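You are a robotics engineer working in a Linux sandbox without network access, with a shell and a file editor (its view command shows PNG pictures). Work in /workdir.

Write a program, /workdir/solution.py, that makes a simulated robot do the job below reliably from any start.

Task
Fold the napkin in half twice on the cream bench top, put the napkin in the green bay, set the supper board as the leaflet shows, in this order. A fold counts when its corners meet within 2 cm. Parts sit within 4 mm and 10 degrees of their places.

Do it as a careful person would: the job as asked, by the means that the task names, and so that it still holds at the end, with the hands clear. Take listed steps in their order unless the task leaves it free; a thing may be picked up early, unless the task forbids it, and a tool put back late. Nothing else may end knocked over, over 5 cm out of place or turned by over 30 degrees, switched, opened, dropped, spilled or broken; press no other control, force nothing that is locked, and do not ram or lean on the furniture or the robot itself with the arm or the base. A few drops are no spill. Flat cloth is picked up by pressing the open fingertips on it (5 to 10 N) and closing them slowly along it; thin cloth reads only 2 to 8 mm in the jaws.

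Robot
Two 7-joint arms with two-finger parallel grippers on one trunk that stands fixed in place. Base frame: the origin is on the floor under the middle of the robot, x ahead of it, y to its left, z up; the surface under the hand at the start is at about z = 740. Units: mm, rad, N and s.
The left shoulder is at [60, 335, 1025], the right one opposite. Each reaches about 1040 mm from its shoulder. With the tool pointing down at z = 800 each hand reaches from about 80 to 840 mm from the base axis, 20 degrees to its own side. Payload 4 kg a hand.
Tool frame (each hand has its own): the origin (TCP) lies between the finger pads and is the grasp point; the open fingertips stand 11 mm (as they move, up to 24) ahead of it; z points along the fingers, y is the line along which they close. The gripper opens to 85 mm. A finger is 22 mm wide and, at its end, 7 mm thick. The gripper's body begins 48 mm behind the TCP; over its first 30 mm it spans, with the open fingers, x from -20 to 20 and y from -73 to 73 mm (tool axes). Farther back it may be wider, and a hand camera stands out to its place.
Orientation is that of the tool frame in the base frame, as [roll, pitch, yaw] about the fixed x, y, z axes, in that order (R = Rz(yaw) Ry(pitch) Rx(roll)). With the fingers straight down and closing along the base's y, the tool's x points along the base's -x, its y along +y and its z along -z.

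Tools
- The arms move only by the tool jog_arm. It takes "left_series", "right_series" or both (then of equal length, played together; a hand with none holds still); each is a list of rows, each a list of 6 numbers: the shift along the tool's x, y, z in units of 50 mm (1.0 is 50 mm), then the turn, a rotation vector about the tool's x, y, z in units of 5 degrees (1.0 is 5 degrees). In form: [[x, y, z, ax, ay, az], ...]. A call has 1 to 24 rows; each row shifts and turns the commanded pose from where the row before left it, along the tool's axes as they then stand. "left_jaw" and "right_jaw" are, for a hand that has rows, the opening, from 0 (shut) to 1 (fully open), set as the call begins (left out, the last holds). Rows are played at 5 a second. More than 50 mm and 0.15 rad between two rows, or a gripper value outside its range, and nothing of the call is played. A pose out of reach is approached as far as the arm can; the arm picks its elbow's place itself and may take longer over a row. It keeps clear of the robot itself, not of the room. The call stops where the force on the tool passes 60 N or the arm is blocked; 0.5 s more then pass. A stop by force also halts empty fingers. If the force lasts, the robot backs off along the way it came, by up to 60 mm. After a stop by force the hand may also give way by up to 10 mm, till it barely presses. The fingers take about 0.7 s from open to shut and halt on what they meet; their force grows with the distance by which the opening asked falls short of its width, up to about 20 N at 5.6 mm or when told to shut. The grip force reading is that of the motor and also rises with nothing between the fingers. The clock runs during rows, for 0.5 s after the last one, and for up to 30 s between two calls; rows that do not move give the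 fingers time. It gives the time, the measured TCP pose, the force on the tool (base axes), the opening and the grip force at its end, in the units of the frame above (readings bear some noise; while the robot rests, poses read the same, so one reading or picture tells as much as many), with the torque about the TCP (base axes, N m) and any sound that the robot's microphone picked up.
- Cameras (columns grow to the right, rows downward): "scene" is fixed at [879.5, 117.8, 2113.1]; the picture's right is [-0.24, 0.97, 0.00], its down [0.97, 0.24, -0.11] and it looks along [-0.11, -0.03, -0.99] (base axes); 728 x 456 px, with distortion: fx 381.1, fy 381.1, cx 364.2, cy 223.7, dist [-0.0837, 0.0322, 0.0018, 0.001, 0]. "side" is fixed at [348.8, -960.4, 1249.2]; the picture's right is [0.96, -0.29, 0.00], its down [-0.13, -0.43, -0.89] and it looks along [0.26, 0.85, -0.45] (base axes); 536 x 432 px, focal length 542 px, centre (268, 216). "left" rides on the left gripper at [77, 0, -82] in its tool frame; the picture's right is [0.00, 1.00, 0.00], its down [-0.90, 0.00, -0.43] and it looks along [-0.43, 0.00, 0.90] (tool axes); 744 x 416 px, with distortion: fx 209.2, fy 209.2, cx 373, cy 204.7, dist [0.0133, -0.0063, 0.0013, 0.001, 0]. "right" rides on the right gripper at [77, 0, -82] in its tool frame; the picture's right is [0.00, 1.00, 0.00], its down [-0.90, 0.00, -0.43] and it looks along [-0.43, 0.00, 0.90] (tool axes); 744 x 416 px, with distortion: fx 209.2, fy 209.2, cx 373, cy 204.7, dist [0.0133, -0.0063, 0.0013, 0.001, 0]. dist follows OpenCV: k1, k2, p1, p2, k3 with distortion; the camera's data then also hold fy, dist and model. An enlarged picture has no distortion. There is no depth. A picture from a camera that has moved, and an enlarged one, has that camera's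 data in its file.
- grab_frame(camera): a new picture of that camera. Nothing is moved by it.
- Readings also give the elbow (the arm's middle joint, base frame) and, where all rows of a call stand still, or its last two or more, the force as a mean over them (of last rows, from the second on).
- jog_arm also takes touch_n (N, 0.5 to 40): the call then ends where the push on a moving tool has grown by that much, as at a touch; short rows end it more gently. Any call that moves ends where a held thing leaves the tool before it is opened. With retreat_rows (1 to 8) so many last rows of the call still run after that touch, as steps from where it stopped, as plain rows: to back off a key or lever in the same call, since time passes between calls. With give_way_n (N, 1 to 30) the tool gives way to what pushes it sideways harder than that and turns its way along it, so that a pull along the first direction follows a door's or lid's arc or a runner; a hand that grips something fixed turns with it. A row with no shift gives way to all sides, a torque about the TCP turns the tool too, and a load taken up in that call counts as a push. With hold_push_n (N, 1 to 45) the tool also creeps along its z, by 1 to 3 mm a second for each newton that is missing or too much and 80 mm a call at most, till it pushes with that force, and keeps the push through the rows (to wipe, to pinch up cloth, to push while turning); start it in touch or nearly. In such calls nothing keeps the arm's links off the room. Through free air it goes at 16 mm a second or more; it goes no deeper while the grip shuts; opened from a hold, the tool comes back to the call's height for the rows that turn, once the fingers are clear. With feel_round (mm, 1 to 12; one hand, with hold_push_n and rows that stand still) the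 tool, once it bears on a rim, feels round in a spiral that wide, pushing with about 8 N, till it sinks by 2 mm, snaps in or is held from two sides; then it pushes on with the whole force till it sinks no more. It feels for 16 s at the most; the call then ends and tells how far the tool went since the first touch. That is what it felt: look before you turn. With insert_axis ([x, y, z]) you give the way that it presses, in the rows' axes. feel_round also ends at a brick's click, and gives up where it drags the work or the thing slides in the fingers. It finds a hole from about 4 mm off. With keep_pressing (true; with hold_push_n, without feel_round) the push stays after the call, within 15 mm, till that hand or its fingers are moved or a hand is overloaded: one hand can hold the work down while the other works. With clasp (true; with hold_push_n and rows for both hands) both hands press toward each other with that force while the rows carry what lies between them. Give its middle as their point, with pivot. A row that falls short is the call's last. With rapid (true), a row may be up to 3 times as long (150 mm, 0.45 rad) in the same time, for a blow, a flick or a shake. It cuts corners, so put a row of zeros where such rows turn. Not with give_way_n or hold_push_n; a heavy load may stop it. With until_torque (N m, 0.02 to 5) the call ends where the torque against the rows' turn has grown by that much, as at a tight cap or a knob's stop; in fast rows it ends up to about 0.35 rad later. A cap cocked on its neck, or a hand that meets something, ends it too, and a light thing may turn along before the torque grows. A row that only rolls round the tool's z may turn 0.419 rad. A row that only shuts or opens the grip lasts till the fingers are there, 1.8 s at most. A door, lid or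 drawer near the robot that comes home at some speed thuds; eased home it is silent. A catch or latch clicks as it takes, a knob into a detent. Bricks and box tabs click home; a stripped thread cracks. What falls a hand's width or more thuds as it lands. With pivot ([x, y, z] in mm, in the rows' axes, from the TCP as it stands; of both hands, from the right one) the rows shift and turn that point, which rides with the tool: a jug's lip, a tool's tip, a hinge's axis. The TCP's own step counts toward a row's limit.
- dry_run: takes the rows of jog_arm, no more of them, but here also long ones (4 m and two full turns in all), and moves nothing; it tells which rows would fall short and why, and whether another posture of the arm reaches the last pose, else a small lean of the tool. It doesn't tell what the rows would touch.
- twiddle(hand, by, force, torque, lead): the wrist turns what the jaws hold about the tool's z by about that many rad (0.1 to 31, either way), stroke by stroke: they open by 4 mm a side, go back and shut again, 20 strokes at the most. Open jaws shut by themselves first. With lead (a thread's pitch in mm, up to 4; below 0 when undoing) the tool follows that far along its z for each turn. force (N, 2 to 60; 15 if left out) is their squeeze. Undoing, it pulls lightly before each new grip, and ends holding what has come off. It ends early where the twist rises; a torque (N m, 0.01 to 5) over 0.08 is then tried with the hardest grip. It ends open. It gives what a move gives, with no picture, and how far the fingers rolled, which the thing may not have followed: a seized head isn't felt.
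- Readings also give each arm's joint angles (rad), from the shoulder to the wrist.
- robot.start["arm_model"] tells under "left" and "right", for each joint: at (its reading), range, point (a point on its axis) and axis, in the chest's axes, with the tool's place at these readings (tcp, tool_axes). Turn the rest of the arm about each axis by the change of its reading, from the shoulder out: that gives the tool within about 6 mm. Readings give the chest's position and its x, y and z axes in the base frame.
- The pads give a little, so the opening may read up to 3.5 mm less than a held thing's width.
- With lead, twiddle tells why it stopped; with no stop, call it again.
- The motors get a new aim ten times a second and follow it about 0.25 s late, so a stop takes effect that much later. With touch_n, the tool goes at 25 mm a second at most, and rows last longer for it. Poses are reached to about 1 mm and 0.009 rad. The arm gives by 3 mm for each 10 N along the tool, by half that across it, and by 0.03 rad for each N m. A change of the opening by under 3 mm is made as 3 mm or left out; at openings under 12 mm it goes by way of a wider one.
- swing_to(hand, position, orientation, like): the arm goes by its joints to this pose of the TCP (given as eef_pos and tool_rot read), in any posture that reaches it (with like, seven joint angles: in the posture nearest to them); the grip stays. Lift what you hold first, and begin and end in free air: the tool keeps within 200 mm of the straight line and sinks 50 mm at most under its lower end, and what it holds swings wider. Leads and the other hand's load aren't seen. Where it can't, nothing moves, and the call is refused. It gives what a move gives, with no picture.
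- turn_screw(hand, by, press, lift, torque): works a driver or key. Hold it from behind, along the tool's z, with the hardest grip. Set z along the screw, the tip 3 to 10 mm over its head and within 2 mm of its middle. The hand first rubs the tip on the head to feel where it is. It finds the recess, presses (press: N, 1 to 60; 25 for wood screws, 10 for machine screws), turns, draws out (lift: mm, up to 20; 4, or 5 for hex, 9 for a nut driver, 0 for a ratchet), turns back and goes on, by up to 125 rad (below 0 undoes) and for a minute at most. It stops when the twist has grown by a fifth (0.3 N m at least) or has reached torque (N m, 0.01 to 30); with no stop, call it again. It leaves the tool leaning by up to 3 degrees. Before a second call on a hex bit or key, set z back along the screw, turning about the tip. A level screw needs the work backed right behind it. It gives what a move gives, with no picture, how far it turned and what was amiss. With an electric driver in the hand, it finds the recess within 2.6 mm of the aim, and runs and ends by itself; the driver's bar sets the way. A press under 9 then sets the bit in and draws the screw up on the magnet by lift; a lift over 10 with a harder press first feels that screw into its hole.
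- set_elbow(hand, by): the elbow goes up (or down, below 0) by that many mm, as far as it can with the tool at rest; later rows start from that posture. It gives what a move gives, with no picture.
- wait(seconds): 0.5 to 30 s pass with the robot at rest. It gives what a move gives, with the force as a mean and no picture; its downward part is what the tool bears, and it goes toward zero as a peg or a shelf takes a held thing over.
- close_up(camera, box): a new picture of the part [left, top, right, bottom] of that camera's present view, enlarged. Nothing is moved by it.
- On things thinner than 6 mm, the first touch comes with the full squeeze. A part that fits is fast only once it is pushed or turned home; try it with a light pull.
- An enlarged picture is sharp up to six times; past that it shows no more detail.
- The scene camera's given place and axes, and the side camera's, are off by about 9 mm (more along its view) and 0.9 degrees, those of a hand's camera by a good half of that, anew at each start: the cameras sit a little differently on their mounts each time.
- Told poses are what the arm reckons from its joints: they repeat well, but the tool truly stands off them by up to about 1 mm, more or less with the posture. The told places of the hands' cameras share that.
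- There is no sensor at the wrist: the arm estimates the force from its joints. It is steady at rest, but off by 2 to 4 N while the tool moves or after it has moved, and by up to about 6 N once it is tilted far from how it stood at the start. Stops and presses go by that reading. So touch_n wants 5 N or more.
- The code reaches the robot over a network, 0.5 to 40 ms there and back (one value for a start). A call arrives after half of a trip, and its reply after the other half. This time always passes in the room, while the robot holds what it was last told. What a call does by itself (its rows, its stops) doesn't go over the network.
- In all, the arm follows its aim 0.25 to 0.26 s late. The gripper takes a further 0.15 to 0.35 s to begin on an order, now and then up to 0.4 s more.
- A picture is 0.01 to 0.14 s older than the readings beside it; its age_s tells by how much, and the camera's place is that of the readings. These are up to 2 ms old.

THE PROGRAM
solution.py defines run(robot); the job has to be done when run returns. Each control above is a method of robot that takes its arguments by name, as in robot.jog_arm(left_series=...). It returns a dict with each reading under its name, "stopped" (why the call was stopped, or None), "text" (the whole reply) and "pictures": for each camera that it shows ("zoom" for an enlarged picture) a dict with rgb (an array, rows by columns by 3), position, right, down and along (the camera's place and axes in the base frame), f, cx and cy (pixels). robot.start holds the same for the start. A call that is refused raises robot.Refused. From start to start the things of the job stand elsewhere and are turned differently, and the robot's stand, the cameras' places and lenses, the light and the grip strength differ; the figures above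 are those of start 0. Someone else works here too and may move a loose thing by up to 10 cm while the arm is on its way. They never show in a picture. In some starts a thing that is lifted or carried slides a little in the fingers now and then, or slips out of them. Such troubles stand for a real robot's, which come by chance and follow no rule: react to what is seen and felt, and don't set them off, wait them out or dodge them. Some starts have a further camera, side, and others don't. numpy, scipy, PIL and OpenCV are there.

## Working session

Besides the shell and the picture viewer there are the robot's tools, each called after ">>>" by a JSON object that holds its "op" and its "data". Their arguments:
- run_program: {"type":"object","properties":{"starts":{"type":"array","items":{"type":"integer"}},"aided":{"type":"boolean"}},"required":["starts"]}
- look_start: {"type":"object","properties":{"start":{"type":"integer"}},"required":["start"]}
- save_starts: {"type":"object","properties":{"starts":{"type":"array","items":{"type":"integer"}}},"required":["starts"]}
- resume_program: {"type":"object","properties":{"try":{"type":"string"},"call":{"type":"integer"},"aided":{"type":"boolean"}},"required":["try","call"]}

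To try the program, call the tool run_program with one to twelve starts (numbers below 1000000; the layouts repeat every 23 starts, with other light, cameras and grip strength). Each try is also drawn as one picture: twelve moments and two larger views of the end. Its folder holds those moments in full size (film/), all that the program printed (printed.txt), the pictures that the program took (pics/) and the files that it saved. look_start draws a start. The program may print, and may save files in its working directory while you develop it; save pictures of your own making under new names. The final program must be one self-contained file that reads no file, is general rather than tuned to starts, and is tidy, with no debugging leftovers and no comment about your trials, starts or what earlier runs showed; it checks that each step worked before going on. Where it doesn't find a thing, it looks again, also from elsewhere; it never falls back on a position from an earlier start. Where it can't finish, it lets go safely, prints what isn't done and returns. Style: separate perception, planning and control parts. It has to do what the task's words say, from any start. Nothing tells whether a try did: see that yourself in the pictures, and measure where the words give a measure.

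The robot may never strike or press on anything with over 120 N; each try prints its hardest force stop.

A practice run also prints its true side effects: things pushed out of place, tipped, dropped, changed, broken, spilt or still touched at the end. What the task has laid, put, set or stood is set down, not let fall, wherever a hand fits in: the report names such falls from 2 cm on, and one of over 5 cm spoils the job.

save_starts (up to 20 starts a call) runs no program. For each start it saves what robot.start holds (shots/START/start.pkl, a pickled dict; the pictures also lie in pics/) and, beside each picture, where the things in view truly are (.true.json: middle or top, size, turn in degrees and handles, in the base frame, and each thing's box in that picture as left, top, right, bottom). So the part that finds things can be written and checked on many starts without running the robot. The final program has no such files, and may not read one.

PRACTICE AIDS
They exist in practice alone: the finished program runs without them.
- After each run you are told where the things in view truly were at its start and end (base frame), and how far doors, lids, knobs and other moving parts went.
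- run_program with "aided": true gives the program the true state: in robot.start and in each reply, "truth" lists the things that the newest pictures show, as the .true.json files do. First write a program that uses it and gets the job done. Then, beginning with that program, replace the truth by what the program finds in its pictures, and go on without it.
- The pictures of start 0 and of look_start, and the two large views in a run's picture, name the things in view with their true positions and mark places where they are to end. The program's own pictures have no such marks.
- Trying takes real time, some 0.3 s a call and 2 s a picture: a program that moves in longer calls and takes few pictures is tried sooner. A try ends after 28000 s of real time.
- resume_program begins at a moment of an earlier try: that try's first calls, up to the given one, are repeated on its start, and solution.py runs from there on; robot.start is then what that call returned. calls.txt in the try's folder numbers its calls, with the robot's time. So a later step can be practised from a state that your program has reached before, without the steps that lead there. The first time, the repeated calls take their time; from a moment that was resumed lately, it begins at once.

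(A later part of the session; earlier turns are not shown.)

```bash
cd /workdir; cat src/4_perception_cloth.py src/5_planning.py
```

```text
# ---------------------------------------------------------------- the napkin

@dataclass
class Tip:
    """A point of the napkin's outline. `lattice` tells how much it looks like a true corner."""
    p: np.ndarray
    outward: float
    angle: float
    lattice: float

    @property
    def true(self):
        """A corner shows its cell if it lies flat, and is sharper than any fold's end if it is pleated."""
        return self.lattice > 0.42 or self.angle < 1.3

    @property
    def spot(self):
        """Where it is pinched."""
        return above(self.p - INSET * toward(self.outward))


class Cloth:
    """The napkin as it shows from above: its outline, and the white lines on it."""
    STEP = 1.5

    def __init__(self, view, frame, half):
        self.frame, self.half = frame, half
        points = grid(frame, half, half, self.STEP)
        red, yellow = view.sample(view.red, points), view.sample(view.yellow, points)
        mask = ((red > 0.5) & (yellow < 0.3) | (red > 0.33) & (yellow < 0.06)).astype(np.uint8)
        mask = cv2.morphologyEx(cv2.morphologyEx(mask, cv2.MORPH_CLOSE, disc(9)), cv2.MORPH_OPEN, disc(3))
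        contours = cv2.findContours(mask, cv2.RETR_EXTERNAL, cv2.CHAIN_APPROX_NONE)[0]
        contour = max(contours, key=cv2.contourArea, default=np.zeros((1, 1, 2), np.int32))
        self.mask = cv2.drawContours(np.zeros_like(mask), [contour], 0, 1, -1)
        self.share = self.mask.sum() * (self.STEP / SIDE) ** 2
        if self.share < 0.06:
            raise Failure("the napkin does not show")
        unseen = np.pad(np.isnan(red), 1, constant_values=True)
        self.whole = not np.any(unseen & (cv2.dilate(np.pad(self.mask, 1), disc(5)) > 0))
        self.middle = points[self.mask > 0].mean(0)
        self.white = np.nan_to_num(1 - red / np.percentile(red[self.mask > 0], 65))
        self.outline = self.even(points[contour[:, 0, 1], contour[:, 0, 0]])

    @staticmethod
    def even(points, pitch=2.0):
        """A closed line, smoothed and counterclockwise, with its points evenly spaced."""
        points = sum(np.roll(points, shift, 0) for shift in (-1, 0, 1)) / 3
        if np.cross(points - points[0], np.roll(points, -1, 0) - points[0])[:, 2].sum() < 0:
            points = points[::-1]
        points = np.vstack([points, points[:1]])
        along = np.r_[0, np.cumsum(np.linalg.norm(np.diff(points, axis=0), axis=1))]
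        return np.column_stack([np.interp(np.arange(0, along[-1], pitch), along, axis) for axis in points.T])

    def sample(self, image, points):
        """One of its images at a two-dimensional array of points."""
        cells = ((self.frame.into(points)[..., :2] + self.half) / self.STEP - 0.5).astype(np.float32)
        return cv2.remap(image.astype(np.float32), cells[..., 1], cells[..., 0], cv2.INTER_LINEAR)

    def depth(self, point, outward):
        """How far the napkin goes back from a point."""
        return float(np.max((point - self.outline) @ toward(outward)))

    def chord(self, frame):
        """Where the outline crosses a frame's x axis, the least and the greatest x."""
        local = frame.into(self.outline)
        near = local[np.abs(local[:, 1]) < 15, 0]
        return np.array([np.median(near[near < 0]), np.median(near[near > 0])])

    def line_strength(self, corner, edge, across):
        """How plainly a white line runs along an edge, a cell away from it."""
        along = np.linspace(6, 62, 20)
        offsets = np.array([(near, near + slant) for near in np.arange(31, 45, 1.5) for slant in np.arange(-9, 10, 3)])
        away = offsets[:, :1] + (offsets[:, 1:] - offsets[:, :1]) * along / 62
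        points = corner + along[:, None] * edge + away[..., None] * across
        line = self.sample(self.white, points) - self.sample(self.white, points - 9 * across)
        return float(np.percentile(line, 30, axis=1).max())

    def white_line(self, frame, x):
        """The y of the white line that runs nearest to a frame's x axis, about this x."""
        offsets = np.arange(-17, 17.1, 0.5)
        points = grid(frame, 20, 20, 2)[:, :1] - 19 * -frame.R[:, 1] + x * frame.R[:, 0] + offsets[:, None] * frame.R[:, 1]
        profile = self.sample(self.white, points).mean(0)
        weights = np.maximum(profile - 0.6 * profile.max(), 0)
        return float(weights @ offsets / weights.sum()) if profile.max() > 0.25 else 0.0

    def box(self):
        """The rectangle that fits the outline: its frame, with x along the shorter side, and half sizes."""
        middle, sides, degrees = cv2.minAreaRect(self.outline[:, :2].astype(np.float32))

        def misses(values):
            local = np.abs(Pose.level(values[:2], values[2] / LEVER).into(self.outline)[:, :2])
            return (local - values[3:]).max(1)

        start = [*middle, np.radians(degrees) * LEVER, *np.divide(sides, 2)]
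        x, y, turn, *half = least_squares(misses, start, loss="cauchy", f_scale=3.0).x
        frame = Pose.level((x, y), turn / LEVER + np.pi / 2 * (half[0] > half[1]))
        return frame, np.sort(half)

    def tips(self):
        """The outline's sharp points, the likeliest true corner first."""
        line = self.outline
        ahead, behind = (np.roll(line, -24 * sign, 0) - np.roll(line, -4 * sign, 0) for sign in (1, -1))
        angles = np.arctan2(np.cross(ahead, behind)[:, 2], (ahead * behind).sum(1)) % (2 * np.pi)
        bulge = np.cross(np.roll(line, -9, 0) - line, np.roll(line, 9, 0) - line)[:, 2] / -np.linalg.norm(
            np.roll(line, -9, 0) - np.roll(line, 9, 0), axis=1)
        tips = []
        for index in np.argsort(bulge):
            if bulge[index] > -4.5:
                break
            if angles[index] < 2.4 and all(norm(line[index] - tip.p) > 35 for tip in tips):
                first, second = unit(ahead[index]), unit(behind[index])
                outward = bearing(first) + angles[index] / 2 + np.pi
                point = line[index] + 3 * toward(outward)
                lattice = min(self.line_strength(point, first, second), self.line_strength(point, second, first))
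                tips.append(Tip(point, wrap(outward), angles[index], lattice))
        return sorted(tips, key=lambda tip: -tip.lattice)

    def corners(self):
        """The four points of the outline that span the most, counterclockwise."""
        tips = self.tips()
        hull = cv2.convexHull(self.outline[:, :2].astype(np.float32), returnPoints=False)[:, 0]
        points = [tip.p for tip in tips]
        for point in self.outline[hull]:
            if all(norm(point - each) > 30 for each in points):
                points.append(point)
        tips += [Tip(point, bearing(point - self.middle), np.pi, 0.0) for point in points[len(tips):]]

        def span(four):
            area = np.cross(four[2].p - four[0].p, four[3].p - four[1].p)[2]
            return area * (1 + 0.1 * sum(tip.true for tip in four))

        return list(max(combinations(sorted(tips, key=lambda tip: bearing(tip.p - self.middle)), 4), key=span))


def free_edges(corners):
    """The pairs of these corners, each counterclockwise, that an edge of the napkin runs between."""
    edges = []
    for first, second in zip(corners, corners[1:] + corners[:1]):
        edge = second.p - first.p
        askew = (wrap(bearing(edge) - first.outward - 0.75 * np.pi), wrap(bearing(edge) - second.outward - 0.25 * np.pi))
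        if (first.true and second.true and max(first.lattice, second.lattice) > 0.42
                and 0.76 < norm(edge) / SIDE < 1.1 and np.abs(askew).max() < 0.6):
            edges.append((first, second))
    return edges


def fit_square(corners):
    """The frame of the flat napkin that fits its four corners; one of them may well be out of place."""
    points = np.array([tip.p for tip in corners]) @ (1, 1j, 0)
    spokes = DIAGONAL / 2 * 1j ** (np.arange(4) + 0.5)
    trust = np.array([1.0 if tip.true else 0.4 for tip in corners])
    weights = trust
    for _ in range(8):
        middle, offset = np.average(points, weights=weights), np.average(spokes, weights=weights)
        yaw = np.angle(weights @ ((points - middle) * np.conj(spokes - offset)))
        middle -= offset * np.exp(1j * yaw)
        misses = np.abs(points - middle - spokes * np.exp(1j * yaw))
        weights = trust / (1 + (misses / (8 + np.sort(misses)[2])) ** 4)
    return Pose.level((middle.real, middle.imag), yaw)


# ======================================================================================
# Planning
# ======================================================================================

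OPENING = 85.0
WRIST = 310.0       # from the TCP back to the wrist
REACH = 715.0       # the farthest that the wrist should be from the shoulder
PAD = 11.0          # half a finger's width
HOVER = 75.0        # how far over its grasp a hand stops to look
SPARE = 12.0        # how much wider than a part the fingers open


def tip_length(opening):
    """How far the fingertips stand ahead of the TCP."""
    return float(np.interp(opening, (0, 25, 42, 64, 85), (23.9, 23.9, 22.0, 17.6, 11.0)))


def tool_axes(side, lean=0.0, roll=0.0):
    """Fingers down and the camera toward `side`; a lean points the fingers that way too."""
    return spin(side) @ rot([roll, 0, 0]) @ rot([0, -lean, 0]) @ np.diag([1.0, -1.0, -1.0])


class Arm:
    """What an arm can reach."""

    def __init__(self, model, chest):
        self.shoulder = np.array(model["point"][1]) + chest
        self.roll_sign = np.sign(np.dot(model["axis"][6], model["tool_axes"][2]))

    def stretch(self, pose):
        return norm(pose.out([0, 0, -WRIST]) - self.shoulder)

    def reaches(self, *poses):
        return all(self.stretch(pose) < REACH for pose in poses)

    def outward(self, point):
        return bearing(point - self.shoulder)

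    def way(self, start, goal, last_joint):
        """Poses from start to goal that roll the wrist the way which keeps it off its stops."""
        change = Rotation.from_matrix(start.R.T @ goal.R).as_quat()
        twist = wrap(2 * np.arctan2(change[2], change[3]))
        swing = rotvec(start.R.T @ goal.R @ spin(-twist))
        drift = wrap(self.outward(goal.p) - self.outward(start.p))
        twist = min((twist, twist - np.sign(twist) * 2 * np.pi),
                    key=lambda turn: abs(last_joint + self.roll_sign * (turn + drift)))
        count = int(1 + np.hypot(twist, norm(swing)) / 0.28)
        return [Pose(start.p + share * (goal.p - start.p), start.R @ rot(share * swing) @ spin(share * twist))
                for share in np.arange(1, count + 1) / count]

    def rest_pose(self):
        side = np.sign(self.shoulder[1]) * 0.75
        return Pose(above(self.shoulder + 370 * toward(side), 360), tool_axes(side, 0.2))

    def vantage(self, camera, point, distance, turn=0.0, lean=0.44, aim=0.12):
        """A tool pose whose camera faces the point from about this far, leaning as much as it must."""
        side = self.outward(point)
        for extra in np.arange(0, 0.9, 0.04):
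            axes = rot(-(lean + extra) * toward(side + np.pi / 2)) @ tool_axes(side + turn)
            sight = axes @ camera.R @ unit([0, -aim, 1])
            pose = Pose(point - distance * sight - axes @ camera.p, axes)
            if self.reaches(pose):
                break
        while not self.reaches(pose):
            pose = pose.moved(-10 * toward(side))
        return pose


def gripper_points(opening):
    """Points on the outside of the fingers, the gripper's body and the camera, in the tool frame."""
    tip, half = tip_length(opening), opening / 2
    sections = [(PAD, half, tip), (PAD, half + 7, tip), (PAD, half + 12, tip - 12), (PAD, half + 13, tip - 30),
                (18, half + 28, tip - 48), (20, 25, -48), (20, 73, -55), (38, 60, -90)]
    points = [(sx * x, sy * y, z) for x, y, z in sections for sx in (-1, 0, 1) for sy in (-1, 1)]
    points += [(x, y, z) for x, z in ((50, -72), (75, -64), (100, -72)) for y in (-24, 0, 24)]
    return np.array(points, float)


def columns(part):
    """Rows of x, y, radius and top z of upright cylinders that hold a part."""
    kind, pose = part.kind, part.pose
    if kind is CARROT:
        centres = pose.out([(x, 0, 9) for x in np.linspace(-45, 45, 7)])
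        return np.c_[centres[:, :2], np.linspace(15, 10, 7), centres[:, 2] + np.linspace(17, 7, 7)]
    centres = pose.out([(0, 0, h) for h in np.linspace(0, kind.height, 4)])
    top = centres[:, 2].max() + kind.radius * norm(pose.R[:2, 2])
    return np.c_[centres[:, :2], np.full(4, kind.radius), np.full(4, top)]


class Surroundings:
    """The things that a hand has to keep clear of."""

    def __init__(self, bench, board, parts):
        self.bench, self.board = bench, board
        self.columns = np.vstack([np.array([[0.0, 0.0, 0.0, 0.0]])] + [columns(part) for part in parts])

    def clearance(self, points):
        """The least distance from these points to the parts, the board and its bay."""
        aside = np.linalg.norm(points[:, None, :2] - self.columns[:, :2], axis=2) - self.columns[:, 2]
        least = np.maximum(aside, points[:, None, 2] - self.columns[:, 3]).min()
        local = self.board.into(points)
        for middle, half, top in (((0, 0), BOARD_HALF, DECK - 4), (BAY_MIDDLE[:2], (BAY_HALF + 6,) * 2, BAY_WALL + 6)):
            aside = (np.abs(local[:, :2] - middle) - half).max(1)
            least = min(least, np.maximum(aside, local[:, 2] - top).min())
        return float(least)

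    def cost(self, points):
        """Grows as the points come near a thing, or near the leaflet at the back of the bench."""
        local = self.bench.into(points)
        beyond = max(0.0, np.max(local[:, 0] - 0.3 * local[:, 2]) - 30)
        clearance = self.clearance(points)
        return 0.03 * max(0.0, 12 - clearance) + 0.5 * max(0.0, 3 - clearance) + 0.01 * beyond

    def carrying_height(self, start, goal, load, least):
        """The lowest lift over the goal at which tool and load pass clear of everything."""
        for lift in np.arange(least, 200, 8.0):
            ends = [Pose(np.r_[pose.p[:2], goal.p[2] + lift], pose.R) for pose in (start, goal)]
            way = [ends[0].blend(ends[1], share).out(load) for share in np.linspace(0, 1, 40)]
            if ends[0].p[2] > start.p[2] + 15 and self.clearance(np.vstack(way)) > 12:
                break
        return float(lift)


def grip_on(kind, side, lean, roll=0.0):
    """The tool's pose in a part's frame when it holds that part."""
    axes = tool_axes(side, lean, roll)
    tip = tip_length(kind.grip_width)
    contact = np.array([-np.clip(20 * np.sin(lean), -5, 5), 0, tip - 4])
    if kind is CARROT:
        pose = Pose(np.array([-4.0, 0, 9.6]) - axes @ contact, axes)
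    else:
        pose = Pose(-axes @ contact, axes)
    lowest = pose.out(gripper_points(kind.grip_width + SPARE * (kind is CARROT))[:12])[:, 2].min()
    if kind is CARROT:
        return pose.raised(np.clip(1.5 - lowest, -2, 2))
    return pose.raised(kind.grip_height - lowest)


@dataclass
class Transfer:
    """How a part is taken to its seat: by which hand and grip, and how it is turned at each end."""
    kind: Kind
    hand: str
    grip: Pose
    pick_yaw: float
    seat_turn: float

    def grasp(self, part):
        return Pose(part.pose.p, spin(self.pick_yaw)) @ self.grip


def plan_transfer(arms, world, part, seat):
    """The plainest way to take a part to its seat that is within reach and clear of other things."""
    kind = part.kind
    points = gripper_points(kind.grip_width + SPARE)
    if kind is CARROT:
        grips = [(side, lean, roll) for side in (0, np.pi) for lean in np.radians(np.arange(-30, 41, 10))
                 for roll in np.radians(np.arange(-30, 31, 5))]
    else:
        grips = [(0, lean, 0) for lean in np.radians(np.arange(0, 41, 4))]

    def rate(arm, grip, spot, yaw):
        tool = Pose(spot, spin(yaw)) @ grip
        off = wrap(tool.yaw - arm.outward(spot))
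        if abs(off) > 2.4 or not arm.reaches(tool, tool.raised(70)):
            return np.inf
        return 0.12 * off ** 2 + world.cost(tool.out(points))

    best, best_cost = None, np.inf
    for side, lean, roll in sorted(grips, key=lambda grip: abs(grip[1]) + 3 * abs(grip[2])):
        effort = abs(lean) + 3 * abs(roll)
        if effort > best_cost:
            break
        grip = grip_on(kind, side, lean, roll)
        for hand, arm in arms.items():
            turns = [0.0] if kind is CARROT else np.radians(np.arange(0, 360, 6))
            picks = [rate(arm, grip, part.pose.p, part.pose.yaw + turn) for turn in turns]
            places = [rate(arm, grip, seat.p, seat.yaw + turn) for turn in turns]
            costs = effort + np.add.outer(picks, places)
            if kind.period:
                costs[np.abs(wrap(np.subtract.outer(turns, turns), kind.period)) > 0.01] = np.inf
            pick, place = np.unravel_index(np.argmin(costs), costs.shape)
            if costs[pick, place] < best_cost:
                best_cost = costs[pick, place]
                best = Transfer(kind, hand, grip, part.pose.yaw + turns[pick], turns[place])
    if best is None:
        raise Failure(f"the {kind.name} is out of reach")
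    return best
```

```bash
cd /workdir; cat src/6_planning_cloth.py
```

```text
# ---------------------------------------------------------------- the napkin

OVERHANG = 110.0    # how far past the bench's end a corner may be drawn
SPAN = 235.0        # how far apart the hands hold two neighbouring corners
APEX_SPOT = 58.0    # how far from its middle, toward its closed corner, the folded napkin is taken


@dataclass(frozen=True)
class Fold:
    """A fold of the napkin about its x axis, and how the two hands take it."""
    half: float         # half the length of the fold line
    spots: tuple        # where on that line the farther and the nearer arm pinch
    opening: float
    push: float
    parting: float      # how much more the farther hand leans than the nearer, to keep them apart


FIRST_FOLD = Fold(SIDE / 2, (-134.0, 134.0), 42.0, 10.0, 0.0)
SECOND_FOLD = Fold(SIDE / 4, (-55.0, 57.0), 54.0, 10.0, 0.38)


def fingertips(point, axes, opening=0.0):
    """The tool's pose that puts the lowest part of its fingertips at a point."""
    low = np.clip(-axes[2, :2] / 0.05, -1, 1) * (0.9 * PAD, 5)
    return Pose(point - axes @ [*low, tip_length(opening)], axes)


class Room:
    """Where on the bench top there is room for the napkin."""

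    def __init__(self, world):
        self.world, self.bench = world, world.bench

    def inside(self, points, aside=0.0):
        """How far points lie within the bench's edges; `aside` moves its two ends out."""
        return (np.divide(BENCH_SIZE, 2) + (0, aside) - np.abs(self.bench.into(points)[..., :2])).min(-1)

    def clear(self, points):
        """How far points lie from the parts, the board and the leaflet that stands behind it."""
        columns, board = self.world.columns, self.world.board
        parts = (np.linalg.norm(points[..., None, :2] - columns[:, :2], axis=-1) - columns[:, 2]).min(-1)
        beside = (np.abs(board.into(points)[..., :2]) - BOARD_HALF).max(-1)
        local = (points - board.p) @ self.bench.R
        leaflet = np.maximum(BOARD_HALF[1] + 40 - local[..., 0], np.abs(local[..., 1]) - BOARD_HALF[0] - 40)
        return np.minimum(parts, np.minimum(beside + 10, leaflet))

    def free_end(self, points, near, aside=0.0):
        """How far points lie within the end of the bench, near a given point, that nothing stands on."""
        columns, board = self.world.columns[1:], self.world.board
        way = self.bench.R[:, 1] * np.sign((near - board.p) @ self.bench.R[:, 1])
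        limit = max(board.p @ way + BOARD_HALF[0] + 40, np.max(columns[:, :2] @ way[:2] + columns[:, 2]))
        return np.minimum(points @ way - limit, self.inside(points, aside))


@dataclass
class Pull:
    """A pull on the napkin: the points that the fingers pass, and which way its corner points at each."""
    points: np.ndarray
    headings: np.ndarray

    def poses(self, arm, inward=0.0, height=22.0):
        """The tool's pose for the pinch, `inward` from the first point, and its poses on the way."""
        spot, turns = self.points[0], self.headings - self.headings[0]
        twists = turns - [wrap(arm.outward(point) - arm.outward(spot)) for point in self.points]

        def effort(offset):
            side = self.headings[0] + offset
            twist = np.abs(wrap(side - arm.outward(spot)) + twists).max()
            return (least_lean(arm, spot, np.array(side)) + 0.4 * abs(wrap(offset, np.pi))
                    + 0.05 * twist + 2 * max(0.0, twist - 2.5))

        side = self.headings[0] + min(np.arange(16) * np.pi / 8, key=effort)
        grasp = spot - inward * toward(self.headings[0])
        pinch = fingertips(grasp, tool_axes(side, float(least_lean(arm, grasp, np.array(side)))))
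        return pinch, [held_pose(arm, pinch.into(spot), point + UP * height, tool_axes(side + turn))
                       for point, turn in zip(self.points[1:], turns[1:])]


def plan_pull(arm, room, cloth, tip, worth, overhang=OVERHANG):
    """The score of the best pull on a tip, and that pull.

    The napkin is taken to follow like a trailer. `worth` rates pulls by where they end, how far they
    turn the napkin and how far they draw it out. It may pass the bench's ends by `overhang`.
    """
    start = tip.spot
    offsets, bends, breaks = (each.ravel() for each in np.meshgrid(
        np.radians(np.arange(-90, 91, 10)), np.linspace(-0.008, 0.008, 17), (0, 8, 16)))
    points, axles = np.tile(start, (len(bends), 1)), np.tile(above(cloth.middle), (len(bends), 1))
    length = np.full(len(bends), norm(start - axles[0]))
    first, heading = bearing(start - axles[0]), tip.outward + offsets
    width = np.abs((cloth.outline - cloth.middle) @ toward(first + np.pi / 2)).max()
    tail = cloth.depth(cloth.middle, first)
    gain, alive = np.zeros(len(bends)), np.ones(len(bends), bool)
    trace, best = [(points, np.zeros(len(bends)))], (0.0, 0, 0)

    def margins(ahead):
        aside = np.cross(UP, ahead) * np.minimum(width + 0.15 * gain, max(width, 190))[:, None]
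        body = np.stack([axles + aside, axles - aside, axles - ahead * tail, points + INSET * ahead, points], 1)
        return room.free_end(body, cloth.middle, overhang) + (15, 15, 15, -20, -50)

    slack = np.minimum(margins(toward(first + gain)), 0)
    for index in range(1, 33):
        heading = heading + 20 * bends * (index > breaks)
        points = points + 20 * toward(heading)
        reach = np.linalg.norm(points - axles, axis=1)
        ahead = (points - axles) / reach[:, None]
        alive &= reach > length - 25
        more = np.maximum(reach - length, 0)
        gain, length = gain + more, np.minimum(length + 0.4 * more, np.maximum(length, DIAGONAL / 2 - INSET))
        axles = points - ahead * np.minimum(reach, length)[:, None]
        alive &= ((margins(ahead) > slack - 8).all(1) & (room.bench.into(points)[:, 0] < 200)
                  & (np.linalg.norm((points - arm.shoulder)[:, :2], axis=1) < REACH + 230))
        turns = trace[-1][1] + wrap(bearing(ahead) - first - trace[-1][1])
        trace.append((points, turns))
        scores = (worth(points, turns, gain) - 2 * index - 20 * np.abs(offsets) - 1000 * np.abs(bends)
                  - 0.4 * np.maximum(-room.inside(points), 0))
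        scores[~alive | (np.abs(turns) > 2.7)] = -1
        best = max(best, (scores.max(), int(scores.argmax()), index))
    score, choice, count = best
    points, turns = (np.array([step[k][choice] for step in trace[:count + 1]]) for k in (0, 1))
    return score, Pull(points, tip.outward + turns)


def plan_opening(arm, room, cloth, last):
    """The pull that is likeliest to open the napkin further, or None. `last` is the pull before it, if any."""
    tips = [tip for tip in cloth.tips() if room.inside(tip.spot, OVERHANG + 40) > 10]
    options = [(0.0, None)]
    for tip in tips[:6]:
        wanted = 2 * (DIAGONAL - cloth.depth(tip.p, tip.outward)) + 40
        score, pull = plan_pull(arm, room, cloth, tip, lambda points, turns, gain: np.minimum(gain, wanted),
                                OVERHANG if last else -25)
        trust = 1.0 if tip.lattice > 0.55 else 0.7 if tip.true else 0.2
        fresh = last is None or norm(tip.spot - last.points[-1]) > 70
        options.append((score * trust * (1.0 if fresh else 0.25), pull))
    return max(options, key=lambda option: option[0])[1]


def arm_gap(arms, ends):
    """How near two arms come, seen from above, when they are stretched to these points; arrays broadcast."""
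    shares = np.linspace(0, 1, 10)[:, None]
    lines = [(arm.shoulder + shares * (end - arm.shoulder)[..., None, :]) @ (1, 1j, 0) for arm, end in zip(arms, ends)]
    return np.abs(lines[0][..., :, None] - lines[1][..., None, :]).min((-1, -2))


def strain(arms, spots, easy=0.6, price=0.3):
    """How hard it is for two arms to reach these spots at once; up to about 1 will do."""
    leans = np.array([least_lean(arm, spot, arm.outward(spot)) for arm, spot in zip(arms, spots)])
    return (price * leans + 3 * np.maximum(leans - easy, 0)).sum(0) + 0.05 * np.maximum(150 - arm_gap(arms, spots), 0)


def plan_fetch(arm, arms, room, cloth, edges):
    """The pull that best brings the two corners of one of these edges within reach of both arms, or None."""
    options = [(0.0, None)]
    for edge, index in product(edges, (0, 1)):
        offset = edge[1 - index].spot - edge[index].spot

        def worth(points, turns, gain):
            partners = points + norm(offset) * toward(bearing(offset) + turns)
            eased = strain(arms, (points, partners)[::1 - 2 * index])
            return 500 / (1 + np.maximum(eased - 0.2, 0)) - 30 * np.abs(turns) - 0.2 * gain

        if room.inside(edge[index].spot, OVERHANG + 40) > 10:
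            options.append(plan_pull(arm, room, cloth, edge[index], worth))
    return max(options, key=lambda option: option[0])[1]


def plan_hang(arms, folders, room, edge):
    """Two pulls that lift the napkin by the corners of an edge and lay it flat where it can be folded.

    `arms` are the left and the right arm, `folders` the farther and the nearer one.
    """
    spots = np.array([tip.spot for tip in edge])
    middles = grid(room.bench, *np.divide(BENCH_SIZE, 2), 23).reshape(-1, 3)
    middles = middles[room.free_end(middles, spots[0]) > SIDE / 2]
    middles, yaws = np.repeat(middles, 17, 0), np.tile(room.bench.yaw + np.radians(np.linspace(120, 240, 17)), len(middles))
    ahead, across = toward(yaws), toward(yaws + np.pi / 2)
    ends = [middles + (SIDE / 2 - 0.7 * INSET) * ahead + sign * SPAN / 2 * across for sign in (-1, 1)]
    costs = strain(arms, ends) + 0.02 * crowding(room, middles, yaws, SIDE / 2)
    costs += 0.3 * np.min([fold_costs(folders, FIRST_FOLD, middles, yaws + turn * np.pi / 2) for turn in range(4)], 0)
    costs += 0.02 * np.maximum(55 - room.clear(np.array(ends)), 0).sum(0)
    runs = np.arange(330, 150, -20)
    costs = [costs + (330 - run) / 150 + strain(arms, [end - run * ahead + 335 * UP for end in ends], 1.45, 0.05) for run in runs]
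    which, best = np.unravel_index(np.argmin(costs), np.shape(costs))
    run, yaw, end = runs[which], yaws[best], (ends[0][best] + ends[1][best]) / 2
    DBG("  lay", room.bench.into(middles[best])[:2], round(np.degrees(wrap(yaw - room.bench.yaw))), "run", run, round(np.min(costs), 2))
    first, top = spots.mean(0), end - run * toward(yaw)
    turn = wrap(bearing(spots[1] - spots[0]) - np.pi / 2 - yaw)
    stops = [(first + share * (top - first) + height * UP, share) for share, height in ((0, 0), (0, 50), (0.4, 200), (1, 312))]
    stops += [(top + share * (end - top) + height * UP, 1) for share, height in ((0.08, 265), (0.33, 195), (0.6, 115), (0.85, 40), (1, 0))]
    middles, rests = np.array([stop[0] for stop in stops]), 1 - np.array([stop[1] for stop in stops])
    spans = SPAN + (norm(spots[1] - spots[0]) - SPAN) * rests
    return [Pull(middles + sign * spans[:, None] / 2 * toward(yaw + np.pi / 2 + turn * rests),
                 tip.outward + wrap(yaw + sign * np.pi / 4 - tip.outward) * (1 - rests)) for sign, tip in zip((-1, 1), edge)]


def square_corners(frame):
    """The corners of the flat napkin in a frame, counterclockwise."""
    return frame.out(np.array([(1, 1, 0), (-1, 1, 0), (-1, -1, 0), (1, -1, 0)]) * SIDE / 2)


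def quarter_turns(frame):
    return [frame @ Pose(np.zeros(3), spin(turn * np.pi / 2)) for turn in range(4)]


def least_lean(arm, points, sides, opening=0.0):
    """How much the tool must lean toward `sides` to put its fingertips at points; arrays broadcast."""
    leans = np.arange(0, 1.5, 0.025)
    offset = (points - arm.shoulder)[..., None, :]
    length = WRIST + tip_length(opening)
    stretch = np.sqrt((offset[..., 0] - length * np.sin(leans) * np.cos(sides)[..., None]) ** 2
                      + (offset[..., 1] - length * np.sin(leans) * np.sin(sides)[..., None]) ** 2
                      + (offset[..., 2] + length * np.cos(leans)) ** 2)
    return np.where(stretch < REACH - 3, leans, 2.0).min(-1)


def held_pose(arm, held, point, axes, stiffness=1.0):
    """The tool's pose with what it holds at a point, tilted as little as the arm's reach allows.

    A tilt about the fingers' closing line twists the cloth, and counts `stiffness` times.
    """
    sides = arm.outward(point) + np.pi / 2 + np.radians(np.arange(-80, 81, 5))
    tilts = -(np.arange(0, 1.5, 0.02)[:, None, None] * toward(sides)).reshape(-1, 3)
    options = Rotation.from_rotvec(tilts).as_matrix() @ axes
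    stretch = np.linalg.norm(point - options @ (held + (0, 0, WRIST)) - arm.shoulder, axis=1)
    costs = (tilts ** 2).sum(1) + (stiffness ** 2 - 1) * (tilts @ axes[:, 1]) ** 2 + np.maximum(stretch - REACH, 0)
    best = options[costs.argmin()]
    return Pose(point - best @ held, best)


def shove_poses(arm, start, goal, opening):
    """Tool poses that take the napkin, pressed at its middle, from one frame to another."""
    shares = np.linspace(0, 1, 7)
    points = above(start.p) + shares[:, None] * flat(goal.p - start.p)
    turns = shares * wrap(goal.yaw - start.yaw)
    options = [arm.outward(points[3]) + offset + turns - turns[3] for offset in np.radians([0, 20, -20, 40, -40])]
    sides = min(options, key=lambda each: least_lean(arm, points, each, opening).max())
    lean = least_lean(arm, points, sides, opening).max()
    return [fingertips(point, tool_axes(side, lean), opening).raised(start.p[2] - TOP) for point, side in zip(points, sides)]


def fold_leans(arms, fold, middles, yaws):
    """The leans of the farther and the nearer hand for folds with these middles and directions."""
    far, near = (least_lean(arm, middles + spot * toward(yaws), yaws, fold.opening) for arm, spot in zip(arms, fold.spots))
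    near = np.where(near > 0, near, -0.15 * fold.parting)
    return np.maximum(far, near + fold.parting), near


def fold_costs(arms, fold, middles, yaws):
    """How hard it is for the farther and the nearer arm to pinch folds with these middles and directions."""
    far, near = leans = fold_leans(arms, fold, middles, yaws)
    wrists = [middles + toward(yaws) * (spot - (WRIST + 24) * np.sin(lean))[:, None] for spot, lean in zip(fold.spots, leans)]
    askew = np.abs(wrap(yaws - arms[0].outward(middles)))
    return (0.3 * far + 3 * np.maximum(far - 0.5, 0) + 2 * np.maximum(near, 0) + 9 * np.maximum(askew - 1.3, 0)
            + 0.02 * np.maximum(130 - arm_gap(arms, wrists), 0))


def crowding(room, middles, yaws, half):
    """By how much room is lacking round a napkin that is twice `half` long along these directions."""
    rim = np.array([(x, y) for x in np.linspace(-1, 1, 7) for y in np.linspace(-1, 1, 7) if max(abs(x), abs(y)) == 1])
    points = (middles[:, None] + half * rim[:, :1] * toward(yaws)[:, None]
              + SIDE / 2 * rim[:, 1:] * toward(yaws + np.pi / 2)[:, None])
    return np.maximum(-np.minimum(room.clear(points) - 15, room.inside(points) + 10).min(1), 0)


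def plan_berth(arms, room, fold, frames):
    """Where the napkin should lie so that both hands reach a fold.

    `frames` are the napkin's frames whose x axes would do as the fold line. Returns one and its goal.
    """
    start = above(frames[0].p)
    middles = grid(Pose.level(start, room.bench.yaw), 330, 330, 12).reshape(-1, 3)
    middles = middles[np.minimum(room.clear(middles), room.inside(middles)) > fold.half]
    offsets = np.radians(np.arange(-75, 76, 7.5))
    yaws = np.r_[(arms[0].outward(middles)[:, None] + offsets).ravel(), [frame.yaw for frame in frames]]
    middles = np.vstack([np.repeat(middles, len(offsets), 0), [start] * len(frames)])
    turns = wrap(yaws[:, None] - [frame.yaw for frame in frames])
    chosen = np.abs(turns).argmin(1)
    turns, shifts = turns[np.arange(len(turns)), chosen], middles - start
    costs = np.linalg.norm(shifts, axis=1) / 600 + 0.12 * np.abs(turns)
    for share, weight in ((1.0, 0.025), (0.7, 0.008), (0.35, 0.008)):
        costs += weight * crowding(room, start + share * shifts, yaws - (1 - share) * turns, fold.half)
    costs[-len(frames):] = np.maximum(costs[-len(frames):] - 0.8, 0) - 0.35
    costs += fold_costs(arms, fold, middles, yaws)
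    best = int(costs.argmin())
    DBG("  berth", room.bench.into(middles[best])[:2], round(np.degrees(wrap(yaws[best] - room.bench.yaw))), "shift", round(norm(shifts[best])), "turn", round(np.degrees(turns[best])), np.degrees(fold_leans(arms, fold, middles[best], yaws[best])), round(costs[best], 2))
    return frames[chosen[best]], Pose.level(middles[best], yaws[best], frames[0].p[2] - TOP)


def laying_side(arms, fold, frame):
    """To which side of a frame's x axis both arms reach best as they lay a fold down."""
    leans = fold_leans(arms, fold, above(frame.p), np.array(frame.yaw))

    def stretch(side):
        last = laying_ways(fold, side * frame.R[:, 1])[-1][-1]
        return max(arm.stretch(fingertips(frame.out([spot, 0, 0]) + last.p, last.R @ tool_axes(frame.yaw, float(lean))))
                   for arm, spot, lean in zip(arms, fold.spots, leans))

    return min((1, -1), key=stretch)


def laying_ways(fold, side):
    """Moves of a pinched fold line that lift the cloth, draw it back, and lay it down toward a side.

    The fingers end tilted along the cloth, so that its layers are not bent and shifted on each other.
    """
    hang, back = (SIDE - fold.opening) / 2, 260 - SIDE / 4
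    stages = ([(back, 40, 0), (back, hang + 25, 0)], [(back / 2, hang + 25, 0), (0, hang + 25, 0)],
              [(25, hang + 2, 0), (70, hang - 12, 0.1), (110, 0.73 * hang, 0.3), (150, 0.5 * hang, 0.5),
               (190, 36, 0.7), (225, 20, 0.7), (260, 14, 0.7)])
    return [[Pose(side * (run - back) + UP * level, rot(tilt * np.cross(UP, side))) for run, level, tilt in stage]
            for stage in stages]


def bay_entry(board, napkin):
    """The bay's frame with x the way that the napkin comes in, and how far before it the board begins."""
    sign = -np.sign(board.into(napkin)[0])
    return Pose.level(board.out(BAY_MIDDLE), board.yaw + np.pi * (sign < 0)), BOARD_HALF[0] + sign * BAY_MIDDLE[0]


def plan_parking(arm, room, bay, part):
    """A free spot on the bench for a part, past the bay as the napkin comes and easy to reach."""
    spots = grid(room.bench, *np.divide(BENCH_SIZE, 2), 15).reshape(-1, 3)
    space = np.minimum(np.minimum(room.clear(spots), room.inside(spots) + 20) - part.kind.radius, 65)
    stretch = np.maximum(np.linalg.norm((spots - arm.shoulder)[:, :2], axis=1) - REACH + 40, 0)
    scores = space - 0.2 * stretch - 0.02 * np.linalg.norm(spots - part.pose.p, axis=1)
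    return spots[np.argmax(np.where(bay.into(spots)[:, 0] > 50, scores, -np.inf))]


@dataclass
class Delivery:
    """How the folded napkin goes to the bay: by which hand, from which frame, and through which frames."""
    hand: str
    start: Pose
    route: list

    def poses(self, arm, frame):
        """The tool's pose at the pinch, if the napkin lies in this frame, and its poses on the route."""
        spot = above(frame.out([APEX_SPOT, 0, 0]))
        lean, turn = min((float(least_lean(arm, spot, np.array(frame.yaw + turn), 78)) + 1e-3 * abs(wrap(
            frame.yaw + turn - arm.outward(spot))), turn) for turn in (0, np.pi))
        pinch = fingertips(spot, tool_axes(frame.yaw + turn, lean))
        return pinch, [held_pose(arm, pinch.into(spot), each.p, each.R @ tool_axes(turn, lean)) for each in self.route]


def plan_delivery(arms, board, napkin):
    """The napkin is drawn by its closed corner over the bay's wall, and turned square with it inside."""
    bay, run_up = bay_entry(board, napkin)
    stops = ((-run_up - 65, 0, 45, 0), (-run_up + 15, 0, 50, 0), (-85, 0, 50, 0),
             (-30, 2, 45, 5), (15, 20, 36, 27), (44, 48, 22, 52))

    def effort(plan):
        pinch, poses = plan.poses(arms[plan.hand], plan.start)
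        leans = [np.arccos(np.clip(-pose.R[2, 2], -1, 1)) for pose in (pinch, *poses)]
        return (1.5 * leans[0] + 0.7 * max(leans) + 3 * abs(poses[-1].R[2, 1]) + 0.3 * leans[-1]
                + 0.3 * abs(wrap(plan.start.yaw - bay.yaw)) + norm(poses[-1].p - arms[plan.hand].shoulder) / 5000)

    return min((Delivery(hand, bay @ Pose(np.array([-run_up - 180, 0, 0]), spin(askew)),
                         [bay @ Pose(np.array([x, sign * y, height]), spin(sign * np.radians(turn)))
                          for x, y, height, turn in stops])
                for hand in arms for sign in (1, -1) for askew in np.radians([0, 25, -25, 45, -45])), key=effort)
```

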